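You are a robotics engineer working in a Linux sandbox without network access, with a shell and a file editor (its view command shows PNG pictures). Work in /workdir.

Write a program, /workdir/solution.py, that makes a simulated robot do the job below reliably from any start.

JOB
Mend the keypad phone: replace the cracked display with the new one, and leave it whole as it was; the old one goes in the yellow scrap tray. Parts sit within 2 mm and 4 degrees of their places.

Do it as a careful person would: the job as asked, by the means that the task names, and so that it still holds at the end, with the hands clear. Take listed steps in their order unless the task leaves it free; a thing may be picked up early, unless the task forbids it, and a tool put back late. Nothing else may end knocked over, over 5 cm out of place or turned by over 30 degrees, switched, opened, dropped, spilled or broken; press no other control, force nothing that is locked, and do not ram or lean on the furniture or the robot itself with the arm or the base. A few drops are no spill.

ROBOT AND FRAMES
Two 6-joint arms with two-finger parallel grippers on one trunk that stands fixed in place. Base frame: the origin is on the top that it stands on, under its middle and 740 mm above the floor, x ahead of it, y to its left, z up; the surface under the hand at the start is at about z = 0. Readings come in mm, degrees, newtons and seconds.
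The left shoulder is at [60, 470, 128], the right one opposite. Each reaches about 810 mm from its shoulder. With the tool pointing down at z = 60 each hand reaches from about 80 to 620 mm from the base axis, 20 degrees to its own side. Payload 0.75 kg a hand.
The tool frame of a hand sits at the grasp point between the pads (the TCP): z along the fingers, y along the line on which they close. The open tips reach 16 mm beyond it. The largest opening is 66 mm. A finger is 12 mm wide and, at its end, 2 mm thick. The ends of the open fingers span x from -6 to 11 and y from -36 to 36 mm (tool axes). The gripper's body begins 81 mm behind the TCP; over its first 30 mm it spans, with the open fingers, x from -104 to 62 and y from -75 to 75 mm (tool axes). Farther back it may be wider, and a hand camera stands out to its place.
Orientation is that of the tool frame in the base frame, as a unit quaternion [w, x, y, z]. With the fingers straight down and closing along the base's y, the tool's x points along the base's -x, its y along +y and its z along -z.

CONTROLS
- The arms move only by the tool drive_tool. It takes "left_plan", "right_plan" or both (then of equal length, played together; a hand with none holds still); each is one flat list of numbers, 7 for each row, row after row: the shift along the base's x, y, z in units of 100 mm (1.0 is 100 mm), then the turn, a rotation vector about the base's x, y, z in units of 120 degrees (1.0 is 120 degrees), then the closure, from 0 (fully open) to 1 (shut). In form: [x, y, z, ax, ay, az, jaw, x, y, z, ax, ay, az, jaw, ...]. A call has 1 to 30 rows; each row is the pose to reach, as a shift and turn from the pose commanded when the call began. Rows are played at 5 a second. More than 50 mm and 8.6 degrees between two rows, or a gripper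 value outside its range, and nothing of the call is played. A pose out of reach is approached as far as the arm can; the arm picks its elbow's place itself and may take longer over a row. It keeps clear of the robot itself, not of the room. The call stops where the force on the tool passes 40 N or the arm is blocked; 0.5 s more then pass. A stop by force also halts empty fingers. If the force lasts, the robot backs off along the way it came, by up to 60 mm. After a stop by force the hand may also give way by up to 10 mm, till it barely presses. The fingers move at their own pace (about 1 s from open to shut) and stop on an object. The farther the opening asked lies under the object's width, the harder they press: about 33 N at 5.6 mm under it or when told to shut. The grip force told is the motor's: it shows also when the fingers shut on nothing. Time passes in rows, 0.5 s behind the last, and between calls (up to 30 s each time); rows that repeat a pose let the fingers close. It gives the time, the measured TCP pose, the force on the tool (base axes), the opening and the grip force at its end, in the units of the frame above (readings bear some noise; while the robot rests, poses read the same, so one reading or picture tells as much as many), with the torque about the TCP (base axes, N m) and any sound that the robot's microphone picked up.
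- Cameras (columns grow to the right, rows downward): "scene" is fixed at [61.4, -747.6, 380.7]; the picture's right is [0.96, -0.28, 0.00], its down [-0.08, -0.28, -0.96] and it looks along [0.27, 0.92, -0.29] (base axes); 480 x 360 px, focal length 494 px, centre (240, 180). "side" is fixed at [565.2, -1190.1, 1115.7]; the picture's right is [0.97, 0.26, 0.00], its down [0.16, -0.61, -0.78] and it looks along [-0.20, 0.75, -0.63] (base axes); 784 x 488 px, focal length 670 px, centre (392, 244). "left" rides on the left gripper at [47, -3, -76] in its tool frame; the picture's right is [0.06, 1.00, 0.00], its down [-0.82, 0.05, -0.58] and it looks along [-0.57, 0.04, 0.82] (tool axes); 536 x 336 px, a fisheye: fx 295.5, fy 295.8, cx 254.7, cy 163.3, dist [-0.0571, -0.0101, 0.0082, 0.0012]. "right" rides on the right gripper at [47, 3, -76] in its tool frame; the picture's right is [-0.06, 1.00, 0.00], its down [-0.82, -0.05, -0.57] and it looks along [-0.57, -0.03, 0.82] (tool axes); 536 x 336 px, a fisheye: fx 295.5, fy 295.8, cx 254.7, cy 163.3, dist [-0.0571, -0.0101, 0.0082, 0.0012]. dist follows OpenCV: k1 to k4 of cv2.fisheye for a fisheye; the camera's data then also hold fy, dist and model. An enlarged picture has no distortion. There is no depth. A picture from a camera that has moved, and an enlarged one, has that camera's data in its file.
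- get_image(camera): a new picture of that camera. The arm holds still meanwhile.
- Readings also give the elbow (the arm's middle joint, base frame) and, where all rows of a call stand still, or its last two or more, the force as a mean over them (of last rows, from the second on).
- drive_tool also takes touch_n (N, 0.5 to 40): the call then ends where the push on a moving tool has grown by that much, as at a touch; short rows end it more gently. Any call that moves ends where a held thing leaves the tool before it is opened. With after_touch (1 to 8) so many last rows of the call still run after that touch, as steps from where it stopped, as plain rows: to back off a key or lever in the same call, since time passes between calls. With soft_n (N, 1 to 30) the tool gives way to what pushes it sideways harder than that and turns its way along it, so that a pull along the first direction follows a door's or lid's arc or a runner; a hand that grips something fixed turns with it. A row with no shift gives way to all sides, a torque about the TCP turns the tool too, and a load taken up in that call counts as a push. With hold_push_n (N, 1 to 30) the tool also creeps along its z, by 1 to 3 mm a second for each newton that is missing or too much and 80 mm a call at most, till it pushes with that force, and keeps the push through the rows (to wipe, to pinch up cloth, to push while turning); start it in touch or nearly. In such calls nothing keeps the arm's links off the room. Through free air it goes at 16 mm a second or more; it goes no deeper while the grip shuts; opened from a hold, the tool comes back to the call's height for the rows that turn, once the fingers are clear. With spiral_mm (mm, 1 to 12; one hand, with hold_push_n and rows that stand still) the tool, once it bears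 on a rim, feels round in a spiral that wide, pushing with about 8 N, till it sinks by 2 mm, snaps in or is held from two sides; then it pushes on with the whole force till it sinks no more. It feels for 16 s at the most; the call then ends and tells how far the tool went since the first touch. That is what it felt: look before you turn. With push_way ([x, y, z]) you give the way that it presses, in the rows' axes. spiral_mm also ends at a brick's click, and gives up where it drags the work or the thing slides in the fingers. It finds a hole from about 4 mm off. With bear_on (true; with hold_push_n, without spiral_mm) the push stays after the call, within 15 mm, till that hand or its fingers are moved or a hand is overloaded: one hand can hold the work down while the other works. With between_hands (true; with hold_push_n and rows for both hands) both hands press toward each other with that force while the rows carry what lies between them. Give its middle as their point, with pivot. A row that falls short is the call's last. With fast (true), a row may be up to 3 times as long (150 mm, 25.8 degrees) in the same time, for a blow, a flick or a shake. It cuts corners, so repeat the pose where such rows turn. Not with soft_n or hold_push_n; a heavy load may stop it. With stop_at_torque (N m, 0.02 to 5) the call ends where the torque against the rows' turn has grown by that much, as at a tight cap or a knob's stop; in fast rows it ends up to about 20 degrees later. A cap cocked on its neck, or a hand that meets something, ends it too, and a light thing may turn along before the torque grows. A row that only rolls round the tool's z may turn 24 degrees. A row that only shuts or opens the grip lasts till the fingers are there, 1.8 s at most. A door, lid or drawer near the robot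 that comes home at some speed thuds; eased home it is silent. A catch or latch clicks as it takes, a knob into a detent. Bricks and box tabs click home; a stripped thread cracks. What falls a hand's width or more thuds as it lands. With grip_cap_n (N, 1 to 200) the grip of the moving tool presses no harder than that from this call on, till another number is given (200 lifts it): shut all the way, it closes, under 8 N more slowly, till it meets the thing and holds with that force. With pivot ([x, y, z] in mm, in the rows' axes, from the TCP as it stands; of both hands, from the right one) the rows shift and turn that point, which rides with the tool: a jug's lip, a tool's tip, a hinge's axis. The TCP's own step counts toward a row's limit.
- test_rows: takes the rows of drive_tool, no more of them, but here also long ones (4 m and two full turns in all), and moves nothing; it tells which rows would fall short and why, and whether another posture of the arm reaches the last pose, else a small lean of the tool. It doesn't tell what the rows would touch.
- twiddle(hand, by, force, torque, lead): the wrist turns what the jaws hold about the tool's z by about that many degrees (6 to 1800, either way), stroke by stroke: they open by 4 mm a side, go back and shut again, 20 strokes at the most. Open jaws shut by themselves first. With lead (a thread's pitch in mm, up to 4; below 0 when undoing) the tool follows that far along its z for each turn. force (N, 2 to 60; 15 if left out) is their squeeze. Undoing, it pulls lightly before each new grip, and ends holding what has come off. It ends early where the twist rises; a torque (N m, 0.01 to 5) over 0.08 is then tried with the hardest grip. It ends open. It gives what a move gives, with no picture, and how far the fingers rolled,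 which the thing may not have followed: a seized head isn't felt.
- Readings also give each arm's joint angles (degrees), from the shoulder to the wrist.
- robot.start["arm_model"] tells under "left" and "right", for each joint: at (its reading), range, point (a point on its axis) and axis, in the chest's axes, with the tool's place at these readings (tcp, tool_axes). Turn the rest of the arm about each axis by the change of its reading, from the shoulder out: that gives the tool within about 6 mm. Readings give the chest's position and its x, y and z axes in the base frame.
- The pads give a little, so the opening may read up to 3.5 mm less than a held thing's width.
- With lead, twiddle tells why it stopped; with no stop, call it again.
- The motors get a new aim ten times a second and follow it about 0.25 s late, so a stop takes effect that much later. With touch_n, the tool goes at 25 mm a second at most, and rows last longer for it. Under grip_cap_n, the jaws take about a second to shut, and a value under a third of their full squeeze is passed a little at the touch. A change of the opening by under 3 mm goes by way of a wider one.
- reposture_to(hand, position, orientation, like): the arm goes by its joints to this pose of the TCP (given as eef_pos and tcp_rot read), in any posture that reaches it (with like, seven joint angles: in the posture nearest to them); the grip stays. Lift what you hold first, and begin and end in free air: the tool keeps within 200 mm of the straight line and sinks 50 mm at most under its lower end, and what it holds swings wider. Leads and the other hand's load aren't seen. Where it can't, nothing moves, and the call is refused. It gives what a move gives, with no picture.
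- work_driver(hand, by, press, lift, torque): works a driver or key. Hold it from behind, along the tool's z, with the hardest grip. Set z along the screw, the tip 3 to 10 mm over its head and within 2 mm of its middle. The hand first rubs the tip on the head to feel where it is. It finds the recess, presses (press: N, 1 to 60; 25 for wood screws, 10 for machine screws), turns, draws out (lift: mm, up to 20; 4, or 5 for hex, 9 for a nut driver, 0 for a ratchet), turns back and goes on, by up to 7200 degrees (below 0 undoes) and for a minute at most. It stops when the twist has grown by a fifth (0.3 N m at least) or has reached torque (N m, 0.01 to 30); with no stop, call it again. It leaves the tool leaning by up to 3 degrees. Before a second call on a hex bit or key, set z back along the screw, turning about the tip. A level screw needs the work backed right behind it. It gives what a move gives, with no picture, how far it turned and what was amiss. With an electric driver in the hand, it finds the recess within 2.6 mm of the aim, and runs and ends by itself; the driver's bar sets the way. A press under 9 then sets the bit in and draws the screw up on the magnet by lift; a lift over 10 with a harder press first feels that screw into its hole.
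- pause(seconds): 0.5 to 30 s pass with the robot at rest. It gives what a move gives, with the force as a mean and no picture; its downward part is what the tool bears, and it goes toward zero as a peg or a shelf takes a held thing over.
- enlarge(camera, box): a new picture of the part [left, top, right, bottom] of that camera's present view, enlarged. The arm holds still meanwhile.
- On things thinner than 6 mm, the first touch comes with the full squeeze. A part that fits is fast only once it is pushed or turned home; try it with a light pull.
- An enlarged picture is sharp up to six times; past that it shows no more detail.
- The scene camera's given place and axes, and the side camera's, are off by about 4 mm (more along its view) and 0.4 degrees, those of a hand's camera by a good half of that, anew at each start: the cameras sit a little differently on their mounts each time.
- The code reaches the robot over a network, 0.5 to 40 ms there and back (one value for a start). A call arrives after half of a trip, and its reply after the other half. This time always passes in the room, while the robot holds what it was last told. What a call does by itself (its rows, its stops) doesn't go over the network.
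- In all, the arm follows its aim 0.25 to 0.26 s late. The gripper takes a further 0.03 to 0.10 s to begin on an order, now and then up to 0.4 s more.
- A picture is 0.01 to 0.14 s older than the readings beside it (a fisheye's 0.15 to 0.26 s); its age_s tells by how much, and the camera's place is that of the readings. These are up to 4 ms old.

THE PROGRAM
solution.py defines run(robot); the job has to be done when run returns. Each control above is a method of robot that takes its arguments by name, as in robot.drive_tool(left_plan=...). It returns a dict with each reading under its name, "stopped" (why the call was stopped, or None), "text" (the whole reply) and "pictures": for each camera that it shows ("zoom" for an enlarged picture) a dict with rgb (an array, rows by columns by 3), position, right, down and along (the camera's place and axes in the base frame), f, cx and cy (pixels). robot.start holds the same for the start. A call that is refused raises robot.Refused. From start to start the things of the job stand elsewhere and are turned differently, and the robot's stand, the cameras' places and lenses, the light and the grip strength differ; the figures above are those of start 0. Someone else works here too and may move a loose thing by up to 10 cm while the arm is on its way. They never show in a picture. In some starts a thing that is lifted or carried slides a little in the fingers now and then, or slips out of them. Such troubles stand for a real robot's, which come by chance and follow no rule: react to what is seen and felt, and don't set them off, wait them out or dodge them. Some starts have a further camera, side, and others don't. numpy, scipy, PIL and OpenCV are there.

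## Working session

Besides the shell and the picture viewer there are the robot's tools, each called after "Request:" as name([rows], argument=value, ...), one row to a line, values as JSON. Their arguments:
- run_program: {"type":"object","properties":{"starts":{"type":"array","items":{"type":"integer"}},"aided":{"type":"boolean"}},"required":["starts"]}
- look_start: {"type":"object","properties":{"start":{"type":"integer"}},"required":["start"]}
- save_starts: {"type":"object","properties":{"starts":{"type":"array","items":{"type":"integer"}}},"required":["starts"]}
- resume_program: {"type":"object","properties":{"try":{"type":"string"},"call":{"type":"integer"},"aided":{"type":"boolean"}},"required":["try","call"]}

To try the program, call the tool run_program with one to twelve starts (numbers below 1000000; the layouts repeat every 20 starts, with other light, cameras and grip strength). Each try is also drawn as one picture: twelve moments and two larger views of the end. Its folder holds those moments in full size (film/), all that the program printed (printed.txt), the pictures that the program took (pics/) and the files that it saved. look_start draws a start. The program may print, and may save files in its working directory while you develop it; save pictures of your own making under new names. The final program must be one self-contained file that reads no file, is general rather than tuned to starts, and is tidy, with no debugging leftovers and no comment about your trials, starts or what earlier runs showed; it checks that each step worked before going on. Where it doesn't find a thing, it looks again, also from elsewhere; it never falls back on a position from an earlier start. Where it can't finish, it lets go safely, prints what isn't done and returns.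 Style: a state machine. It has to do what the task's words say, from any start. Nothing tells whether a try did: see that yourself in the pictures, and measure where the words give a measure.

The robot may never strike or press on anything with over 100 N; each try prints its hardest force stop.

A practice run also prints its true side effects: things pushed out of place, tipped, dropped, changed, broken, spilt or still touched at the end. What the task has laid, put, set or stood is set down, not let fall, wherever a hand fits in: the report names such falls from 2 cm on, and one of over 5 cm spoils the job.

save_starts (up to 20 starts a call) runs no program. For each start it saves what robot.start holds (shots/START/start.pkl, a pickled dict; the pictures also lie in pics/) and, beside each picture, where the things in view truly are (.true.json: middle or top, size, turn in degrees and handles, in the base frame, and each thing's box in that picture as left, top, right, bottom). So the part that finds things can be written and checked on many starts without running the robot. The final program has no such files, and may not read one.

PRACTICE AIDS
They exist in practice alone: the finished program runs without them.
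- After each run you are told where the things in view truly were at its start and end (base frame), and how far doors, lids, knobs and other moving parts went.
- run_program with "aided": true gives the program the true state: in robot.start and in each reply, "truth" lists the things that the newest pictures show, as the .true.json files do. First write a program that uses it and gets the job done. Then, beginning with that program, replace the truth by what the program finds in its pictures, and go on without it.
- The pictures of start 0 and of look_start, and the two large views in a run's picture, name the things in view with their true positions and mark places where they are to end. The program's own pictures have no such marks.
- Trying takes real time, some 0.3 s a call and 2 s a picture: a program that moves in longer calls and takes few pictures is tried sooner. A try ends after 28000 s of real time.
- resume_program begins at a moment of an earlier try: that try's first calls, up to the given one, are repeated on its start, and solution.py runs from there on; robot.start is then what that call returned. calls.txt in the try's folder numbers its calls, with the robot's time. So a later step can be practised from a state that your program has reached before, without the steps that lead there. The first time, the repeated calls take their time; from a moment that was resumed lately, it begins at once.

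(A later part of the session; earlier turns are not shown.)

```bash
cd /workdir && ls -la . src dev runs | head -100 && cat src/a_geom.py src/b_vision.py
```

```text
.:
total 64
drwxr-xr-x  9 agent agent  4096 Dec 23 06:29 .
drwxr-xr-x 22 root  root   4096 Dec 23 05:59 ..
drwxr-xr-x  2 agent agent  4096 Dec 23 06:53 dev
drwxr-xr-x  2 agent agent  4096 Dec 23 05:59 pics
drwxr-xr-x 28 agent agent  4096 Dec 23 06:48 runs
drwxr-xr-x 22 agent agent  4096 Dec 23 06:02 shots
-rw-r--r--  1 agent agent 27596 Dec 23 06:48 solution.py
drwxr-xr-x  2 agent agent  4096 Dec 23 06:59 src
drwxr-xr-x  3 agent agent  4096 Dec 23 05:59 start0
drwxr-xr-x  2 agent agent  4096 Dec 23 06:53 v

dev:
total 84
drwxr-xr-x 2 agent agent 4096 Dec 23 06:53 .
drwxr-xr-x 9 agent agent 4096 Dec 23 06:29 ..
-rw-r--r-- 1 agent agent  459 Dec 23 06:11 an1.py
-rw-r--r-- 1 agent agent  891 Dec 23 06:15 an2.py
-rw-r--r-- 1 agent agent  811 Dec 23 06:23 an3.py
-rw-r--r-- 1 agent agent  510 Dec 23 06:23 an4.py
-rw-r--r-- 1 agent agent 5638 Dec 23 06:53 ba.py
-rw-r--r-- 1 agent agent 3424 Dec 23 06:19 ba1.py
-rw-r--r-- 1 agent agent 2892 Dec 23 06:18 ba2.py
-rw-r--r-- 1 agent agent 2225 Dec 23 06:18 ba3.py
-rw-r--r-- 1 agent agent  940 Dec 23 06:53 ba_run.py
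-rw-r--r-- 1 agent agent 3742 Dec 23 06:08 base0.py
-rw-r--r-- 1 agent agent 3902 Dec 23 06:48 dbg.py
-rw-r--r-- 1 agent agent 2086 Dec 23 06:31 exp1.py
-rw-r--r-- 1 agent agent 2073 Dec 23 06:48 exp2.py
-rw-r--r-- 1 agent agent  967 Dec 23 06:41 exp3.py
-rw-r--r-- 1 agent agent 2499 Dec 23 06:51 lib.py
-rw-r--r-- 1 agent agent 1068 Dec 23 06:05 mont.py
-rw-r--r-- 1 agent agent 4916 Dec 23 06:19 vis0.py

runs:
total 112
drwxr-xr-x 28 agent agent 4096 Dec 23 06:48 .
drwxr-xr-x  9 agent agent 4096 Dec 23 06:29 ..
drwxr-xr-x  4 agent agent 4096 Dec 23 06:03 002_start9
drwxr-xr-x  4 agent agent 4096 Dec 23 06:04 003_start0
drwxr-xr-x  4 agent agent 4096 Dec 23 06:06 004_start0
drwxr-xr-x  4 agent agent 4096 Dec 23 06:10 005_start0
drwxr-xr-x  4 agent agent 4096 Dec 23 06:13 006_start0
drwxr-xr-x  4 agent agent 4096 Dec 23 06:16 007_start0
drwxr-xr-x  4 agent agent 4096 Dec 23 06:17 007_start1
drwxr-xr-x  4 agent agent 4096 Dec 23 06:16 007_start11
drwxr-xr-x  4 agent agent 4096 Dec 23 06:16 007_start15
drwxr-xr-x  4 agent agent 4096 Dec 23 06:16 007_start16
drwxr-xr-x  4 agent agent 4096 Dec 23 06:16 007_start2
drwxr-xr-x  4 agent agent 4096 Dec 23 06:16 007_start3
drwxr-xr-x  4 agent agent 4096 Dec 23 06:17 007_start4
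drwxr-xr-x  4 agent agent 4096 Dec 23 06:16 007_start7
drwxr-xr-x  4 agent agent 4096 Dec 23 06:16 007_start8
drwxr-xr-x  4 agent agent 4096 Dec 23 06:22 008_start0
drwxr-xr-x  4 agent agent 4096 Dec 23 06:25 009_start0
drwxr-xr-x  4 agent agent 4096 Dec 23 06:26 010_start0
drwxr-xr-x  4 agent agent 4096 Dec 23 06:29 011_start0
drwxr-xr-x  4 agent agent 4096 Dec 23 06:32 012_start0
drwxr-xr-x  4 agent agent 4096 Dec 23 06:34 013_start0
drwxr-xr-x  4 agent agent 4096 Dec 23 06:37 014_start0
drwxr-xr-x  4 agent agent 4096 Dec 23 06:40 015_start0
drwxr-xr-x  4 agent agent 4096 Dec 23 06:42 016_start0
drwxr-xr-x  4 agent agent 4096 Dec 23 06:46 017_start0
drwxr-xr-x  4 agent agent 4096 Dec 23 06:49 018_start0

src:
total 48
drwxr-xr-x 2 agent agent  4096 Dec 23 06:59 .
drwxr-xr-x 9 agent agent  4096 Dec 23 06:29 ..
-rw-r--r-- 1 agent agent  2075 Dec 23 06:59 a_geom.py
-rw-r--r-- 1 agent agent 13976 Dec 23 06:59 b_vision.py
-rw-r--r-- 1 agent agent  5025 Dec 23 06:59 bb_shapes.py
-rw-r--r-- 1 agent agent  8983 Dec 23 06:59 c_arm.py
import re

import cv2
import numpy as np
from scipy.ndimage import gaussian_filter1d
from scipy.spatial.transform import Rotation


# ---------------------------------------------------------------------------
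# Poses: 4 x 4 matrices, millimetres and degrees
# ---------------------------------------------------------------------------

def turn(vector):
    return Rotation.from_rotvec(np.array(vector, float), degrees=True).as_matrix()


def pose(place=(0, 0, 0), axes=None):
    matrix = np.eye(4)
    matrix[:3, 3] = place
    if axes is not None:
        matrix[:3, :3] = axes
    return matrix


def flat(x=0.0, y=0.0, z=0.0, yaw=0.0):
    return pose((x, y, z), turn((0, 0, yaw)))


def inverse(matrix):
    return pose(-matrix[:3, :3].T @ matrix[:3, 3], matrix[:3, :3].T)


def apply(matrix, points):
    return np.asarray(points, float) @ matrix[:3, :3].T + matrix[:3, 3]


def nudge(matrix, step):
    """The pose moved by a shift and a turn in its own axes."""
    return matrix @ pose(step[:3], turn(step[3:]))


def offset(start, end):
    """The shift and turn, in the axes of start, that lead to end."""
    change = inverse(start) @ end
    return np.r_[change[:3, 3], Rotation.from_matrix(change[:3, :3]).as_rotvec(degrees=True)]


def gap(start, end):
    """The shift and turn, in the outer axes, that lead from start to end."""
    spin = Rotation.from_matrix(end[:3, :3] @ start[:3, :3].T).as_rotvec(degrees=True)
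    return np.r_[end[:3, 3] - start[:3, 3], spin]


def moved(matrix, step):
    """The pose moved by a shift and a turn in the outer axes."""
    return pose(matrix[:3, 3] + step[:3], turn(step[3:]) @ matrix[:3, :3])


def raised(matrix, height):
    return pose((0, 0, height)) @ matrix


def yaw_of(matrix):
    return np.degrees(np.arctan2(matrix[1, 0] - matrix[0, 1], matrix[0, 0] + matrix[1, 1]))


def tilt_of(matrix):
    return np.degrees(np.arccos(np.clip(matrix[2, 2], -1, 1)))


def wrap(angle, period=360.0):
    return (angle + period / 2) % period - period / 2


def size(vector):
    return float(np.linalg.norm(vector))


# ---------------------------------------------------------------------------
# Pictures, and the fitting of edge models to them
# ---------------------------------------------------------------------------

class Picture:
    """A picture with its lens, and the pixels that something nearer covers."""

    def __init__(self, data):
        self.rgb = np.asarray(data["rgb"], np.float32)
        self.focal = np.array([data["f"], data.get("fy", data["f"])], float)
        self.centre = np.array([data["cx"], data["cy"]], float) - 0.5
        self.bend = np.array(data["dist"], float) if data.get("model") == "fisheye" else None
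        axes = np.array([data["right"], data["down"], data["along"]], float).T
        self.camera = pose(data["position"], Rotation.from_matrix(axes).as_matrix())
        self.covered = np.zeros(self.rgb.shape[:2], np.uint8)
        self.gradients = {}

    def project(self, points):
        """The pixels of points given in the camera's frame."""
        if self.bend is None:
            return points[..., :2] / np.maximum(points[..., 2:], 1.0) * self.focal + self.centre
        radius = np.maximum(np.linalg.norm(points[..., :2], axis=-1, keepdims=True), 1e-9)
        angle = np.minimum(np.arctan2(radius, points[..., 2:]), 1.4)
        angle = angle * np.polyval(np.r_[self.bend[::-1], 1.0], angle ** 2)
        return points[..., :2] / radius * angle * self.focal + self.centre

    def shows(self, pixels):
        rows, columns = self.covered.shape
        u, v = pixels[..., 0], pixels[..., 1]
        inside = (u > 3) & (u < columns - 4) & (v > 3) & (v < rows - 4)
        free = self.covered[np.clip(v, 0, rows - 1).astype(int), np.clip(u, 0, columns - 1).astype(int)] == 0
        return inside & free

    def cover(self, bodies, grow):
        """Marks convex bodies, each a set of points in the camera's frame, as covering."""
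        for body in bodies:
            hull = cv2.convexHull(np.clip(self.project(body), -2e4, 2e4).astype(np.int32))
            cv2.fillConvexPoly(self.covered, hull, 1)
        self.covered = cv2.dilate(self.covered, np.ones((2 * grow + 1,) * 2, np.uint8))

    def gradient(self, blur):
        if blur not in self.gradients:
            self.gradients[blur] = gradient(self.rgb, blur)
        return self.gradients[blur]

    def sample(self, pixels):
        pixels = pixels.astype(np.float32)
        return cv2.remap(self.rgb, pixels[..., 0], pixels[..., 1], cv2.INTER_LINEAR,
                         borderMode=cv2.BORDER_REPLICATE)


def gradient(image, blur):
    smooth = cv2.GaussianBlur(image, (0, 0), blur)
    return [cv2.Sobel(smooth, cv2.CV_32F, *order, scale=blur / 8) for order in ((1, 0), (0, 1))]


class Edges:
    """Points on a thing's edges, with the colour step expected from outside to inside (zero: any).

    A point of a standing wall has a foot; seen from outside, the wall's outline is at that foot.
    """

    FIELDS = ("points", "along", "outward", "foot", "bevel", "step")

    def __init__(self, points, along, outward, step, foot=None, bevel=0.0):
        self.points = np.array(points, float)
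        count = len(self.points)
        self.along = np.broadcast_to(np.array(along, float), (count, 3))
        self.outward = np.broadcast_to(np.array(outward, float), (count, 3))
        self.foot = np.broadcast_to(self.points[:, 2] if foot is None else foot, count)
        self.bevel = np.broadcast_to(bevel, count)
        self.step = np.broadcast_to(np.array(step, float), (count, 3))

    def __add__(self, other):
        return Edges(**{key: np.concatenate([getattr(self, key), getattr(other, key)])
                        for key in self.FIELDS})

    def where(self, keep):
        return Edges(**{key: getattr(self, key)[keep] for key in self.FIELDS})

    def thinned(self, count):
        return self.where(slice(None, None, max(1, len(self.points) // count)))

    def placed(self, matrix):
        axes = matrix[:3, :3].T
        return Edges(apply(matrix, self.points), self.along @ axes, self.outward @ axes,
                     self.step, self.foot + matrix[2, 3], self.bevel)

    def seen_from(self, eye):
        points = self.points - self.outward * self.bevel[:, None]
        facing = ((eye - self.points) * self.outward).sum(1) > 0
        points[:, 2] = np.where(facing, self.foot + self.bevel, points[:, 2] - self.bevel)
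        return points


def line(start, end, outward, step, spacing=1.5, **wall):
    start, end = np.array(start, float), np.array(end, float)
    count = max(2, int(size(end - start) / spacing) + 1)
    return Edges(np.linspace(start, end, count), (end - start) / size(end - start), outward, step, **wall)


def arc(centre, radius, step, angles=(0, 360), spacing=1.5, **wall):
    count = max(2, int(np.radians(angles[1] - angles[0]) * radius / spacing))
    angle = np.radians(angles[0] + (np.arange(count) + 0.5) / count * (angles[1] - angles[0]))
    outward = np.c_[np.cos(angle), np.sin(angle), 0 * angle]
    return Edges(centre + radius * outward, np.cross((0, 0, 1), outward), outward, step, **wall)


def rectangle(xs, ys, z, step, corner=0.0, spacing=1.5, **wall):
    (x0, x1), (y0, y1), trim = xs, ys, max(corner, 0.8)
    edges = (line((x0, y0 + trim, z), (x0, y1 - trim, z), (-1, 0, 0), step, spacing, **wall)
             + line((x1, y0 + trim, z), (x1, y1 - trim, z), (1, 0, 0), step, spacing, **wall)
             + line((x0 + trim, y0, z), (x1 - trim, y0, z), (0, -1, 0), step, spacing, **wall)
             + line((x0 + trim, y1, z), (x1 - trim, y1, z), (0, 1, 0), step, spacing, **wall))
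    if corner > 2:
        centres = [(x1 - corner, y1 - corner), (x0 + corner, y1 - corner),
                   (x0 + corner, y0 + corner), (x1 - corner, y0 + corner)]
        for k, centre in enumerate(centres):
            edges += arc((*centre, z), corner, step, (90 * k, 90 * k + 90), spacing, **wall)
    return edges


def behind(eye, points, low, high):
    """Which points the box hides from the eye; all in the box's frame."""
    way = points - eye
    way[np.abs(way) < 1e-9] = 1e-9
    near, far = (low - eye) / way, (high - eye) / way
    enter, leave = np.minimum(near, far).max(1), np.maximum(near, far).min(1)
    return (enter < leave) & (enter < 1) & (leave > 0)


def trace(picture, edges, seen):
    """Where the edges of a thing at the pose seen (in the camera's frame) fall in the picture."""
    points = edges.seen_from(inverse(seen)[:3, 3])
    local = apply(seen, points)
    pixels = picture.project(local)
    along = picture.project(apply(seen, points + 0.1 * edges.along)) - pixels
    normals = np.c_[along[:, 1], -along[:, 0]] / np.maximum(np.linalg.norm(along, axis=1), 1e-9)[:, None]
    outward = picture.project(apply(seen, points + 0.1 * edges.outward)) - pixels
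    normals *= np.where((outward * normals).sum(1) < 0, -1, 1)[:, None]
    pixels = pixels + normals * (edges.bevel * picture.focal[0] / np.maximum(local[:, 2], 1.0))[:, None]
    return points, pixels, normals


def find_steps(picture, pixels, normals, steps, reach):
    """For each pixel: how far along its normal the colour step lies, and how steep it is."""
    run = np.arange(-reach - 1, reach + 1.01, 0.5)
    middle = pixels[:, None] + run[None, :, None] * normals[:, None]
    aside = normals[:, None, ::-1] * (-1.5, 1.5)
    colours = sum(picture.sample(middle + k * aside) for k in (-1, 0, 1)) / 3
    change = -2 * gaussian_filter1d(colours, 2, axis=1, order=1, mode="nearest")
    slope = np.where(steps.any(1)[:, None], (change * steps[:, None]).sum(2), np.linalg.norm(change, axis=2))
    peaks = (slope[:, 1:-1] >= slope[:, :-2]) & (slope[:, 1:-1] > slope[:, 2:])
    worth = np.sqrt(np.maximum(slope[:, 1:-1], 0)) * peaks * np.exp(-0.7 * (run[1:-1] / reach) ** 2)
    row, best = np.arange(len(pixels)), worth.argmax(1) + 1
    before, peak, after = slope[row, best - 1], slope[row, best], slope[row, best + 1]
    fraction = np.clip(0.5 * (before - after) / np.minimum(before - 2 * peak + after, -1e-6), -1, 1)
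    return run[best] + 0.5 * fraction, peak * peaks[row, best - 1]


class Fit:
    """A thing's pose in the camera's frame, its uncertainty, and how much of its outline was found."""

    def __init__(self, seen, spread, found, share):
        self.seen, self.spread, self.found, self.share = seen, spread, found, share


def fit(picture, edges, seen, prior, sigma, reaches=(8, 5, 3, 2)):
    """Refines the pose seen; sigma is the trust in the prior pose, along and about the thing's axes."""
    faint, noise = 1.5, 0.7
    trust = np.diag(1.0 / np.array(sigma, float) ** 2)
    for reach in reaches:
        points, pixels, normals = trace(picture, edges, seen)
        visible = picture.shows(pixels)
        distance, steepness = find_steps(picture, pixels, normals, edges.step, reach)
        usable = visible & (steepness > faint)
        slopes = np.array([((picture.project(apply(nudge(seen, 0.01 * unit), points))
                             - picture.project(apply(seen, points))) * normals).sum(1) * 100
                           for unit in np.eye(6)]).T
        drift, change = offset(prior, seen), np.zeros(6)
        for width in (reach, reach / 2, reach / 3, reach / 4, reach / 4):
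            rest = distance - slopes @ change
            weight = usable * np.minimum(steepness / (4 * faint), 1) / (1 + (rest / width) ** 2) ** 2 / noise ** 2
            knowledge = slopes.T @ (weight[:, None] * slopes) + trust
            change = np.linalg.solve(knowledge, slopes.T @ (weight * distance) - trust @ drift)
        seen = nudge(seen, change)
    found = int((usable & (np.abs(distance - slopes @ change) < 0.8)).sum())
    return Fit(seen, np.sqrt(np.diag(np.linalg.inv(knowledge))), found, found / max(int(visible.sum()), 1))


def agreement(across, down, normals, steps):
    """From -1 to 1: how well colour gradients agree with edges of these outward normals and steps."""
    inward = -(across * normals[..., :1] + down * normals[..., 1:2])
    signed = (inward * steps).sum(-1) / (np.hypot((across * steps).sum(-1), (down * steps).sum(-1)) + 4.0)
    loose = np.linalg.norm(inward, axis=-1) / (np.sqrt((across ** 2 + down ** 2).sum(-1)) + 4.0)
    return np.where(steps.any(-1), signed * np.abs(signed), 1.2 * loose ** 4 - 0.2)


def scan(picture, edges, starts, blur):
    """How well the edges match the picture at each of the poses, which lie near one another."""
    across, down = picture.gradient(blur)
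    points, _, normals = trace(picture, edges, starts[len(starts) // 2])
    pixels = picture.project(points @ starts[:, :3, :3].transpose(0, 2, 1) + starts[:, None, :3, 3])
    u = np.clip(pixels[..., 0] + 0.5, 0, across.shape[1] - 1).astype(int)
    v = np.clip(pixels[..., 1] + 0.5, 0, across.shape[0] - 1).astype(int)
    return (agreement(across[v, u], down[v, u], normals, edges.step) * picture.shows(pixels)).sum(1)


def grid(seen, **spans):
    """The poses on a grid round seen; spans give (half width, step) along x, y, z or about rx, ry, rz."""
    runs = [np.arange(-round(spans[key][0] / spans[key][1]), round(spans[key][0] / spans[key][1]) + 1)
            * spans[key][1] if key in spans else [0.0] for key in ("x", "y", "z", "rx", "ry", "rz")]
    steps = np.stack(np.meshgrid(*runs, indexing="ij"), -1).reshape(-1, 6)
    changes = np.tile(np.eye(4), (len(steps), 1, 1))
    changes[:, :3, :3], changes[:, :3, 3] = turn(steps[:, 3:]), steps[:, :3]
    return seen @ changes


def search(picture, edges, seen, sigma, blur=2.5, **spans):
    """Scans a grid of poses round seen and refines the best of them."""
    starts = grid(seen, **spans)
    best = starts[scan(picture, edges.thinned(110), starts, blur).argmax()]
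    return fit(picture, edges, best, best, sigma, (3 * blur, 6, 4, 3, 2))


def plan_view(picture, camera, centre, radius, cell):
    """The level plane through centre as seen from above (rows along y), and where the picture shows it."""
    run = np.arange(-radius, radius + cell / 2, cell)
    points = np.stack([*np.meshgrid(run, run), np.zeros((len(run),) * 2)], -1) + centre
    local = apply(inverse(camera), points)
    pixels = picture.project(local)
    return points, picture.sample(pixels), picture.shows(pixels) & (local[..., 2] > 20)


def hunt(picture, camera, edges, centre, radius, count):
    """The likeliest poses, at any yaw, of a thing that lies level within radius of centre."""
    cell, edges = 1.5, edges.thinned(70)
    top, margin = np.median(edges.points[:, 2]), int(np.abs(edges.points).max() * 1.5 / cell) + 8
    points, view, shown = plan_view(picture, camera, centre + (0, 0, top), radius + margin * cell, cell)
    across, down = gradient(view, 1.0)
    eye, span, responses = camera[:3, 3] - centre, len(view) - 2 * margin, {}
    best, best_yaw = np.full((span, span), -np.inf, np.float32), np.zeros((span, span))
    for yaw in range(0, 360, 4):
        turned = edges.placed(flat(yaw=yaw))
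        spots = turned.seen_from(eye)
        spots = eye + (spots - eye) * ((eye[2] - top) / (eye[2] - spots[:, 2:]))
        score = np.zeros((span, span), np.float32)
        for spot, outward, step in zip(spots, turned.outward, turned.step):
            key = (*step, round(np.degrees(np.arctan2(outward[1], outward[0])) / 20) % 18)
            if key not in responses:
                response = agreement(across, down, turn((0, 0, 20 * key[3]))[:2, 0], step) * shown
                responses[key] = cv2.dilate(response.astype(np.float32), np.ones((3, 3), np.uint8))
            u, v = np.clip(np.round(spot[:2] / cell), -margin, margin).astype(int) + margin
            score += responses[key][v:v + span, u:u + span]
        best_yaw[score > best] = yaw
        best = np.maximum(best, score)
    poses = []
    for _ in range(count):
        v, u = np.unravel_index(best.argmax(), best.shape)
        poses.append(flat(*points[v + margin, u + margin, :2], centre[2], best_yaw[v, u]))
        cv2.circle(best, (int(u), int(v)), 5, -1e9, -1)
    return poses
```

```bash
cd /workdir && cat src/bb_shapes.py src/c_arm.py
```

```text
# ---------------------------------------------------------------------------
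# The things of the job. Each frame lies in the middle of the thing's underside,
# with y toward the phone's camera end.
# ---------------------------------------------------------------------------

ANY, LIGHT, DARK = (0, 0, 0), (1, 0, 0), (0, 0, -1)
RED, GREEN, WARM, COOL = (1, -1, 0), (0, 1, -1), (1, 0, -1), (-1, 0, 1)


class Shape:
    """A thing's edges and the boxes that it fills; for a part also its seat on the jig and its grip."""

    def __init__(self, name, edges, boxes, seat=None, grip=None):
        self.name, self.edges, self.seat, self.grip = name, edges, seat, grip
        self.boxes = np.array(boxes, float)
        self.low, self.high = self.boxes[:, 0].min(0), self.boxes[:, 1].max(0)
        self.width = self.high[0] - self.low[0]

    def corners(self, matrix):
        return apply(matrix, [(x, y, z) for x in (self.low[0], self.high[0])
                              for y in (self.low[1], self.high[1]) for z in (self.low[2], self.high[2])])

    def hides(self, eye, points, margin):
        return np.any([behind(eye, points, low - margin, high + margin) for low, high in self.boxes], 0)


def box(half_width, ys, zs):
    return (-half_width, ys[0], zs[0]), (half_width, ys[1], zs[1])


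def make_jig():
    plate = rectangle((-42, 42), (-81.8, 81.8), 6.3, DARK, 7, 2.5, foot=0.3, bevel=1.0)
    arrow = np.array([(10.2, 78.9, 6.3), (-10.2, 78.9, 6.3), (0, 64.7, 6.3)])
    edges = plate.where(plate.outward[:, 1] < 0.5)
    for start, end in zip(arrow, np.roll(arrow, -1, 0)):
        way = (end - start) / size(end - start)
        edges += line(start + 1.5 * way, end - 1.5 * way, np.cross(way, (0, 0, 1)), WARM)
    for x in (1, -1):
        for y in (1, -1):
            edges += (line((28.35 * x, 50 * y, 24), (28.35 * x, 59.5 * y, 24), (x, 0, 0), LIGHT, 1.3)
                      + line((18 * x, 60.3 * y, 24), (27.5 * x, 60.3 * y, 24), (0, y, 0), LIGHT, 1.3)
                      + line((26.3 * x, 49.05 * y, 24), (27.7 * x, 49.05 * y, 24), (0, -y, 0), LIGHT, 0.6))
    return Shape("jig", edges, [box(24, (-56, 56), (20, 22)), box(28.4, (49, 60.3), (6, 20)),
                                box(28.4, (-60.3, -49), (6, 20))])


def make_display(name, dot):
    tab = rectangle((-11, 11), (-22, -14.05), 4, WARM, spacing=1.2)
    edges = (rectangle((-17.5, 17.5), (-22, 22), 4, ANY, 1.5, foot=1.6) + tab.where(tab.outward[:, 1] > -0.5)
             + arc((-9, 14, 4), 5, dot, spacing=1.0))
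    return Shape(name, edges, [box(17.5, (-22, 22), (0, 4))], flat(0, 26, 22), (0, 1.0))


def make_board():
    edges = (rectangle((-20.4, 20.4), (-49.9, 49.9), 1.2, GREEN, 1.9, foot=0)
             + rectangle((-11.7, 11.7), (20.05, 41.75), 5.9, LIGHT)
             + arc((0, 30.9, 6.2), 3.95, (-1, 0, 0), spacing=1.3))
    return Shape("circuit board", edges, [box(20.5, (-50, 50), (0, 1.2)), box(11.7, (20, 42), (0, 6))],
                 flat(0, 0, 26), (-12, -2.0))


def make_frame():
    edges = (rectangle((-20.4, 20.4), (-32, 32), 1.3, ANY, 1.9, foot=0)
             + rectangle((-7, 7), (27.1, 31.7), 4.4, WARM, spacing=1.0))
    return Shape("battery frame", edges, [box(20.5, (-32, 32), (0, 1.3)), box(19.8, (-30, 27), (0, 4.2))],
                 flat(0, -17.6, 27.2), (5, 0.3))


def make_battery():
    band = rectangle((-17, 17), (19.85, 25.8), 5, COOL, 1.0, 1.3)
    edges = (rectangle((-17, 17), (-25.8, 19.85), 5, LIGHT, 1.5)
             + band.where((band.outward[:, 1] > -0.5) & (np.abs(band.points[:, 0]) > 7)))
    return Shape("battery", edges, [box(17, (-26, 26), (0, 5))], flat(0, -19.6, 28.6), (0, 1.5))


def make_stack(board, frame, battery):
    """The circuit board with the frame and the battery on it."""
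    on_frame, on_battery = (inverse(board.seat) @ part.seat for part in (frame, battery))
    edges = (board.edges.where(board.edges.points[:, 1] > 16) + battery.edges.placed(on_battery)
             + frame.edges.where(frame.edges.step.any(1)).placed(on_frame))
    boxes = [*board.boxes, *apply(on_frame, frame.boxes), *apply(on_battery, battery.boxes)]
    return Shape("board with frame and battery", edges, boxes, board.seat, board.grip)


def make_cover():
    edges = (rectangle((-24.05, 24.05), (-56.05, 56.05), 13.9, RED, 7.5, 2, foot=0.5, bevel=0.75)
             + arc((0, 30.9, 13.9), 6.05, (-1, 1, 0), spacing=1.3))
    return Shape("battery cover", edges, [box(24, (-56, 56), (0, 14))], flat(0, 0, 22), (0, 5.5))


JIG, COVER = make_jig(), make_cover()
BOARD, FRAME, BATTERY = make_board(), make_frame(), make_battery()
STACK = make_stack(BOARD, FRAME, BATTERY)
OLD, NEW = make_display("cracked display", RED), make_display("new display", (-1, 1, 0))
KEYPAD = Shape("keypad", rectangle((-17.5, 17.5), (-22.9, 22.9), 4, LIGHT, 2.5, foot=2.5),
               [box(17.5, (-23, 23), (0, 4))], flat(0, -25, 22), (0, 1.0))
TRAY = Shape("scrap tray", rectangle((-50, 50), (-65, 65), 24, WARM, 12, 3, foot=0, bevel=1.0),
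             [box(50, (-65, 65), (0, 4))])


# ---------------------------------------------------------------------------
# One arm: its joints, their friction, and the camera on its hand
# ---------------------------------------------------------------------------

JOINTS = [0, 1, 3, 4, 5, 6]
OPENING = 66.0
TIP = np.array([4.2, 0.0, 16.0])
NEAR_VIEW, WIDE_VIEW = (105, 0, 405, 300), (70, 0, 440, 336)


class Trouble(Exception):
    """Something that keeps the present step from being finished."""


def hand(x, y, z):
    """The tool's pose with its fingertips at this point, closing along x, the camera toward +y."""
    return pose((x, y, z), [[0, 1, 0], [1, 0, 0], [0, 0, -1]]) @ pose(-TIP)


def finger_edges(opening):
    sides = []
    for side in (1, -1):
        def at(x, y, z):
            return x, side * (opening / 2 + y), z
        sides.append(line(at(8.0, 0, 16), at(0.5, 0, 16), (0, 0, 1), DARK, 1.0)
                     + line(at(-2.5, 0.26, 12), at(-19.0, 5.0, -34), (-1, 0, 0), DARK, 2.0)
                     + line(at(9.3, 3.4, 12.5), at(14.4, 14.05, -12), (1, 0, 0), DARK, 1.8))
    return sides[0] + sides[1]


def finger_bodies(opening):
    corners = np.array([(9.3, 0, 16), (-1.1, 0, 16), (8.6, 2, 16), (-23, 6.1, -45),
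                        (-23, 120, -45), (19, 120, -33), (18.8, 23.2, -33)])
    return [(corners + (0, opening / 2, 0)) * (1, side, 1) for side in (1, -1)]


class Arm:
    """Drives the joints so that they come to rest where they are wanted, despite their friction.

    A joint that moved last in the direction s rests at its aim + sag - s * slack; both are learnt
    from every move through free air.
    """

    def __init__(self, robot, side):
        self.robot, self.side = robot, side
        model, chest = robot.start["arm_model"][side], np.array(robot.start["chest position"], float)
        self.zero = np.array(model["at"], float)[JOINTS]
        self.limits = np.array(model["range"], float)[JOINTS]
        self.pivots = np.array(model["point"], float)[JOINTS] + chest
        self.axes = np.array(model["axis"], float)[JOINTS]
        self.axes /= np.linalg.norm(self.axes, axis=1)[:, None]
        self.home = pose(model["tcp"] + chest, Rotation.from_matrix(np.array(model["tool_axes"]).T).as_matrix())
        self.sounds = []
        self.take(robot.start)
        self.aim, self.jaw = self.q.copy(), 0.0
        self.friction = np.c_[np.zeros(6), (0.32, 0.78, 0.3, 0.08, 0.04, 0.35)]
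        self.doubt = np.tile(np.diag((1.0, 0.01)), (6, 1, 1))
        self.mount = self.given_mount = inverse(self.read) @ Picture(robot.start["pictures"][side]).camera
        self.error = np.zeros(6)

    def take(self, reply):
        w, x, y, z = reply[self.side + "_tcp_rot"]
        self.read = pose(reply[self.side + "_eef_pos"], Rotation.from_quat((x, y, z, w)).as_matrix())
        self.q = self.joints_for(self.read, np.array(reply[self.side + "_joint angles"], float)[JOINTS])[0]
        self.force = np.array(reply[self.side + "_contact_force"], float)
        self.opening = float(reply[self.side + "_gripper_width"])
        self.stopped = reply.get("stopped")
        for heard in re.findall(r"heard:(.*)", reply.get("text", "")):
            self.sounds += re.findall(r"[a-z]+", heard)

    @property
    def tool(self):
        """Where the tool is believed to be: the reading, corrected by what the camera last saw."""
        return moved(self.read, self.error)

    @property
    def camera(self):
        return self.tool @ self.mount

    def forward(self, q):
        chain, axes, pivots = np.eye(4), [], []
        for axis, pivot, spin in zip(self.axes, self.pivots, turn(self.axes * (q - self.zero)[:, None])):
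            axes.append(chain[:3, :3] @ axis)
            pivots.append(apply(chain, pivot))
            chain = chain @ pose(pivot - spin @ pivot, spin)
        tool = chain @ self.home
        return tool, np.c_[np.radians(np.cross(axes, tool[:3, 3] - pivots)), axes].T

    def joints_for(self, target, q):
        """The joints nearest q that give the tool this reading, and whether they are in reach."""
        q = np.array(q, float)
        for _ in range(40):
            tool, slopes = self.forward(q)
            miss = gap(tool, target)
            if np.abs(miss).max() < 1e-3:
                inside = np.all(q > self.limits[:, 0] + 3) and np.all(q < self.limits[:, 1] - 3)
                return q, bool(inside and q[2] > 22)
            step = np.linalg.solve(slopes.T @ slopes + 1e-4 * np.eye(6), slopes.T @ miss)
            q += step * min(1.0, 15 / np.abs(step).max())
        return q, False

    def reaches(self, target):
        return self.joints_for(moved(target, -self.error), self.q)[1]

    def play(self, aims, **options):
        """Plays joint aims as rows, dividing steps too long for one; tells whether all were played."""
        fine, last = [], self.aim
        for aim in aims:
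            step = gap(self.forward(last)[0], self.forward(aim)[0])
            count = int(max(size(step[:3]) / 42, size(step[3:]) / 7.5)) + 1
            fine += list(np.linspace(last, aim, count + 1)[1:])
            last = aim
        for first in range(0, len(fine), 30):
            start = self.forward(self.aim)[0]
            rows = [np.r_[gap(start, self.forward(aim)[0]) / ([100] * 3 + [120] * 3), self.jaw]
                    for aim in fine[first:first + 30]]
            self.take(self.robot.drive_tool(**{self.side + "_plan": np.concatenate(rows).tolist()}, **options))
            self.aim = fine[first + len(rows) - 1]
            if self.stopped:
                self.aim = self.q - self.friction[:, 0]
                self.doubt[:, 0, 0] = 1.0
                return False
        return True

    def learn(self, directions):
        for joint in np.flatnonzero(directions):
            row, doubt = np.array([1.0, -directions[joint]]), self.doubt[joint] + np.diag((0.001, 0.0001))
            gain = doubt @ row / (row @ doubt @ row + 0.04)
            self.friction[joint] += gain * (self.q[joint] - self.aim[joint] - row @ self.friction[joint])
            self.doubt[joint] = doubt - np.outer(gain, row @ doubt)
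        self.friction[:, 1] = np.maximum(self.friction[:, 1], 0)

    def go(self, *targets, pace=25.0, free=True, **options):
        """Moves the tool straight from target to target, pace mm a row, and slowly at the end."""
        path, here, travel = [self.q], self.read, 0.0
        for target in targets:
            goal = moved(target, -self.error)
            step = gap(here, goal)
            length = max(size(step[:3]), 4 * size(step[3:]), 1e-6)
            easing = [left for left in (12.0, 6.0, 3.0, 1.5, 0.5)
                      if left < min(length / 2, pace) and target is targets[-1]] + [0.0]
            count = int((length - easing[0]) / pace) + 1
            for mark in np.r_[np.linspace(0, length - easing[0], count + 1)[1:], length - np.array(easing[1:])]:
                q, reached = self.joints_for(moved(here, step * mark / length), path[-1])
                if not reached:
                    raise Trouble("a place is out of the arm's reach")
                path.append(q)
            here, travel = goal, travel + length
        sag, slack = self.friction.T
        aims, anchor, directions = [], path[0], np.zeros(6)
        for q in path[1:]:
            going = np.abs(q - anchor) > 0.07
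            directions = np.where(going, np.sign(q - anchor), directions)
            anchor = np.where(going, q, anchor)
            aims.append(q - sag + directions * slack)
        done = self.play(aims + aims[-1:] * 2, **options)
        if done and free:
            self.doubt[:, 0, 0] += (travel / 400) ** 2
            self.learn(directions * ((self.q - path[0]) * directions > 0.3))
        return done

    def rest(self):
        """Sets the aim where the joints stand, so that they press no longer."""
        self.play([self.q - self.friction[:, 0]] * 2)

    def set_jaw(self, opening, **options):
        self.jaw = float(np.clip(1 - opening / OPENING, 0, 1))
        self.play([self.aim] * 3, **options)

    def photo(self, view=NEAR_VIEW, fingers=True):
        """An enlarged picture from the hand, with the fingers marked as covering."""
        picture = Picture(self.robot.enlarge(camera=self.side, box=list(view))["pictures"]["zoom"])
        self.read = picture.camera @ inverse(self.given_mount)
        self.q = self.joints_for(self.read, self.q)[0]
        if fingers:
            picture.cover([apply(inverse(self.mount), body) for body in finger_bodies(self.opening)], 3)
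        return picture

    def find_mount(self):
        """Finds where the camera truly sits on the hand, from the outline of the fingers."""
        result = search(self.photo((100, 30, 410, 336), False), finger_edges(self.opening), inverse(self.mount),
                        (5, 5, 5, 0.3, 0.3, 0.3), x=(9, 1), y=(9, 1), z=(10, 2))
        if result.share > 0.6:
            self.mount = inverse(result.seen)
        return result.share > 0.6
```

```bash
cd /workdir && cat dev/dbg.py dev/lib.py dev/mont.py
```

```text
np.set_printoptions(precision=2, suppress=True, linewidth=200)
import pickle
def truth(r,names=('display','shell','cover','batter','board','frame','keypad','tray')):
    out=[]
    for t in r.get('truth',[]):
        if any(n in t['name'] for n in names) and not any(n in t['name'] for n in ('small','port','speaker','yellow')): out.append('%s %s y%g t%s'%(t['name'],[int(v) for v in t['centre']],t['yaw'],t.get('tilt')))
    print('     T:','; '.join(out))
def extra(r):
    return [l for l in r['text'].split('\n') if not l.startswith(('left_','right_','time_s','chest','left joints','right joints'))]
def overlay(picture,items,name=None,s=1):
    im=np.ascontiguousarray(np.clip(picture.rgb[:,:,::-1],0,255).astype(np.uint8))
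    im=cv2.resize(im,None,fx=s,fy=s,interpolation=cv2.INTER_CUBIC)
    for it in items:
        edges,seen=it[:2]; cov=it[2] if len(it)>2 else None
        pts,pix,nor=trace(picture,edges,seen); vis=picture.shows(pix,cov); d,g=find_steps(picture,pix,nor,edges.step,2)
        for (x,y),v,dd,gg in zip(pix,vis,d,g):
            if v: cv2.circle(im,(int(((x+.5)*s-.5)*16),int(((y+.5)*s-.5)*16)),16,(0,255,0) if abs(dd)<.8 and gg>1.5 else (255,0,255),-1,cv2.LINE_AA,4)
    if name: cv2.imwrite(name,im)
    return im

def pack(p):
    return dict(rgb=p.rgb.astype(np.uint8),f=p.focal[0],cx=p.centre[0]+.5,cy=p.centre[1]+.5,position=p.camera[:3,3],right=p.camera[:3,0],down=p.camera[:3,1],along=p.camera[:3,2])
RED=(1,-1,0)
JIG=rectangle((-42,42),(-82,84),6,DARK,7,2.5,foot=0,bevel=1.0)
def hand(x,y,z,yaw=0,lean=0):
    return flat(x,y,z,yaw)@pose(axes=turn((lean,0,0))@np.array([[0,1,0],[1,0,0],[0,0,-1.]]))@pose(-TIP)
LOG=[]
def locate(A,J,wide=False,box=(100,0,410,310),bodies=(),tag='',quiet=False):
    pic=A.photo(box); seen=inverse(A.tool@A.mount)@J
    cov=pic.covered|pic.shadow([apply(seen,block((-29,29),(-62,62),(6,37)))]+[apply(inverse(A.mount),b) for b in bodies],3)
    if wide: f=search(pic,JIG,seen,(10,10,10,3,3,3),cov,blur=4,x=(24,2),y=(24,2),rz=(6,2))
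    else: f=fit(pic,JIG,seen,seen,(3,3,3,1,1,1),cov,(12,8,5,3,2))
    e=gap(A.read,J@inverse(f.seen)@inverse(A.mount))
    if not quiet: print('jig',tag,f.found,'%.2f'%f.share,'spread',f.spread,'err',e,'tip',apply(inverse(J)@moved(A.read,e),TIP))
    if f.share>.5: A.error=e
    LOG.append(dict(pic=pack(pic),seen=f.seen,mount=A.mount,w=A.opening,J=J,read=A.read,tag=tag))
    return pic,f
def st(A,J,tag=''):
    print(tag,'t',A.reply['time_s'],'tip',apply(inverse(J)@A.tool,TIP),'F',A.force,'w',A.opening,extra(A.reply))
def close(A,J,point,half,tag=''):
    c=A.lens.project(apply(inverse(A.tool@A.mount)@J,point))
    pic=A.photo((c[0]-half,c[1]-half,c[0]+half,c[1]+half))
    LOG.append(dict(pic=pack(pic),seen=inverse(A.tool@A.mount)@J,mount=A.mount,w=A.opening,J=J,read=A.read,tag=tag+'_z'))
def viewpose(point,yaw,lean,dist):
    H=hand(0,0,0,yaw,lean); cam=apply(H,(47,-3,-76)); d=-cam/size(cam)
    return pose(np.array(point)-d*dist)@H
def survey(A,J,tag,views,targets,half=55):
    for k,(yaw,lean,dist) in enumerate(views):
        T=J@viewpose((0,0,28),yaw,lean,dist)
        try:
            A.go(raised(A.tool,40)); A.go(raised(T,40)); A.go(T); A.rest()
        except Trouble as e: print(e,yaw,lean); continue
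        locate(A,J,True,(60,0,450,336),tag='%s%d'%(tag,k))
        for p in targets: close(A,J,p,half,'%s%d'%(tag,k))
def dump(): pickle.dump(LOG,open('log.pkl','wb'))
MOVES=[]
_play=Arm.play
def _logged(self,aims,**o):
    r=_play(self,aims,**o)
    x=extra(self.reply)
    if x: print('   >>',self.reply['time_s'],x)
    if self.side=='left': MOVES.append(dict(t=self.reply['time_s'],aim=self.aim.copy(),q=self.q.copy(),F=self.force,T=np.array(self.reply['left_torque']),Jac=self.forward(self.q)[1],fr=self.friction.copy(),x=x,read=self.read.copy()))
    return r
Arm.play=_logged
def dump(): pickle.dump(LOG,open('log.pkl','wb')); pickle.dump(MOVES,open('moves.pkl','wb'))
import sys,os
exec(open('/workdir/src/a_geom.py').read()); exec(open('/workdir/src/b_vision.py').read()); exec(open('/workdir/src/c_arm.py').read()); exec(open('/workdir/dev/dbg.py').read())
sys.path.insert(0,'/workdir/dev')
from mont import mont
def load(run): return pickle.load(open('/workdir/runs/%s/log.pkl'%run,'rb'))
def bgr(e): return np.ascontiguousarray(e['pic']['rgb'][:,:,::-1])
def plot(series,w=520,h=400,title=''):
    im=np.full((h,w,3),255,np.uint8)
    X=np.concatenate([np.asarray(s[0],float) for s in series]); Y=np.concatenate([np.asarray(s[1],float) for s in series])
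    x0,x1,y0,y1=X.min(),X.max(),Y.min(),Y.max(); 
    if x1==x0:x1+=1
    if y1==y0:y1+=1
    f=lambda x,y:(int(45+(x-x0)/(x1-x0)*(w-55)),int(h-22-(y-y0)/(y1-y0)*(h-42)))
    def ticks(a,b):
        s=10**np.floor(np.log10((b-a)/2)); s*=[1,2,5][min(2,int((b-a)/s/8))] if (b-a)/s>8 else 1 if (b-a)/s>4 else .5
        return np.arange(np.ceil(a/s),np.floor(b/s)+1)*s
    for t in ticks(x0,x1): cv2.line(im,f(t,y0),f(t,y1),(225,)*3); cv2.putText(im,'%g'%round(t,4),(f(t,y0)[0]-10,h-6),0,.38,(0,0,0))
    for t in ticks(y0,y1): cv2.line(im,f(x0,t),f(x1,t),(225,)*3); cv2.putText(im,'%g'%round(t,4),(2,f(x0,t)[1]+4),0,.38,(0,0,0))
    cols=[(200,0,0),(0,0,220),(0,150,0),(160,0,160),(0,140,200),(120,120,0),(0,0,0)]
    for k,s in enumerate(series):
        p=[f(x,y) for x,y in zip(s[0],s[1])]
        if len(s)<3:
            for a,b in zip(p,p[1:]): cv2.line(im,a,b,cols[k%7],1,cv2.LINE_AA)
        for a in p: cv2.circle(im,a,2,cols[k%7],-1)
    cv2.putText(im,title,(50,14),0,.5,(0,0,0)); return im
def rectify(pic,seen,z,xs,ys,s=8,step=5,gain=1.,g=1.):
    X,Y=np.meshgrid(np.arange(xs[0],xs[1],1/s),np.arange(ys[1],ys[0],-1/s))
    pix=pic.project(apply(seen,np.stack([X,Y,0*X+z],-1)))
    im=np.clip(pic.sample(pix)[:,:,::-1]*gain/255,0,1)**g
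    im=np.ascontiguousarray((im*255).astype(np.uint8)); o=im.copy()
    for x in range(int(np.ceil(xs[0]/step))*step,xs[1],step):
        u=int((x-xs[0])*s); cv2.line(o,(u,0),(u,im.shape[0]),(0,255,255),1); 
    for y in range(int(np.ceil(ys[0]/step))*step,ys[1],step):
        v=int((ys[1]-y)*s); cv2.line(o,(0,v),(im.shape[1],v),(0,255,255),1)
    im=cv2.addWeighted(im,.78,o,.22,0)
    for x in range(int(np.ceil(xs[0]/step/2))*step*2,xs[1],step*2): cv2.putText(im,str(x),(int((x-xs[0])*s)-8,12),0,.4,(0,255,255))
    for y in range(int(np.ceil(ys[0]/step/2))*step*2,ys[1],step*2): cv2.putText(im,str(y),(2,int((ys[1]-y)*s)+4),0,.4,(0,255,255))
    return im
import cv2,numpy as np,sys,glob
def mont(fs,cols=3,out='v/a.png',W=None,rot=False,label=True):
    ims=[cv2.imread(f) if isinstance(f,str) else f for f in fs]
    if rot: ims=[im[::-1,::-1].copy() for im in ims]
    if W: ims=[cv2.resize(im,(W,int(im.shape[0]*W/im.shape[1])),interpolation=cv2.INTER_AREA if W<im.shape[1] else cv2.INTER_CUBIC) for im in ims]
    h=max(i.shape[0] for i in ims); w=max(i.shape[1] for i in ims)
    rows=(len(ims)+cols-1)//cols
    m=np.zeros((rows*h,cols*w,3),np.uint8)
    for k,im in enumerate(ims):
        r,c=divmod(k,cols); m[r*h:r*h+im.shape[0],c*w:c*w+im.shape[1]]=im
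        if label and isinstance(fs[k],str): cv2.putText(m,fs[k].split('/')[-1][:-4],(c*w+3,r*h+14),0,0.5,(0,255,255),1)
    cv2.imwrite(out,m)
if __name__=='__main__':
    import argparse
    ap=argparse.ArgumentParser(); ap.add_argument('f',nargs='+'); ap.add_argument('-c',type=int,default=3); ap.add_argument('-o',default='v/a.png'); ap.add_argument('-w',type=int); ap.add_argument('-r',action='store_true')
    a=ap.parse_args(); mont(a.f,a.c,a.o,a.w,a.r)
```

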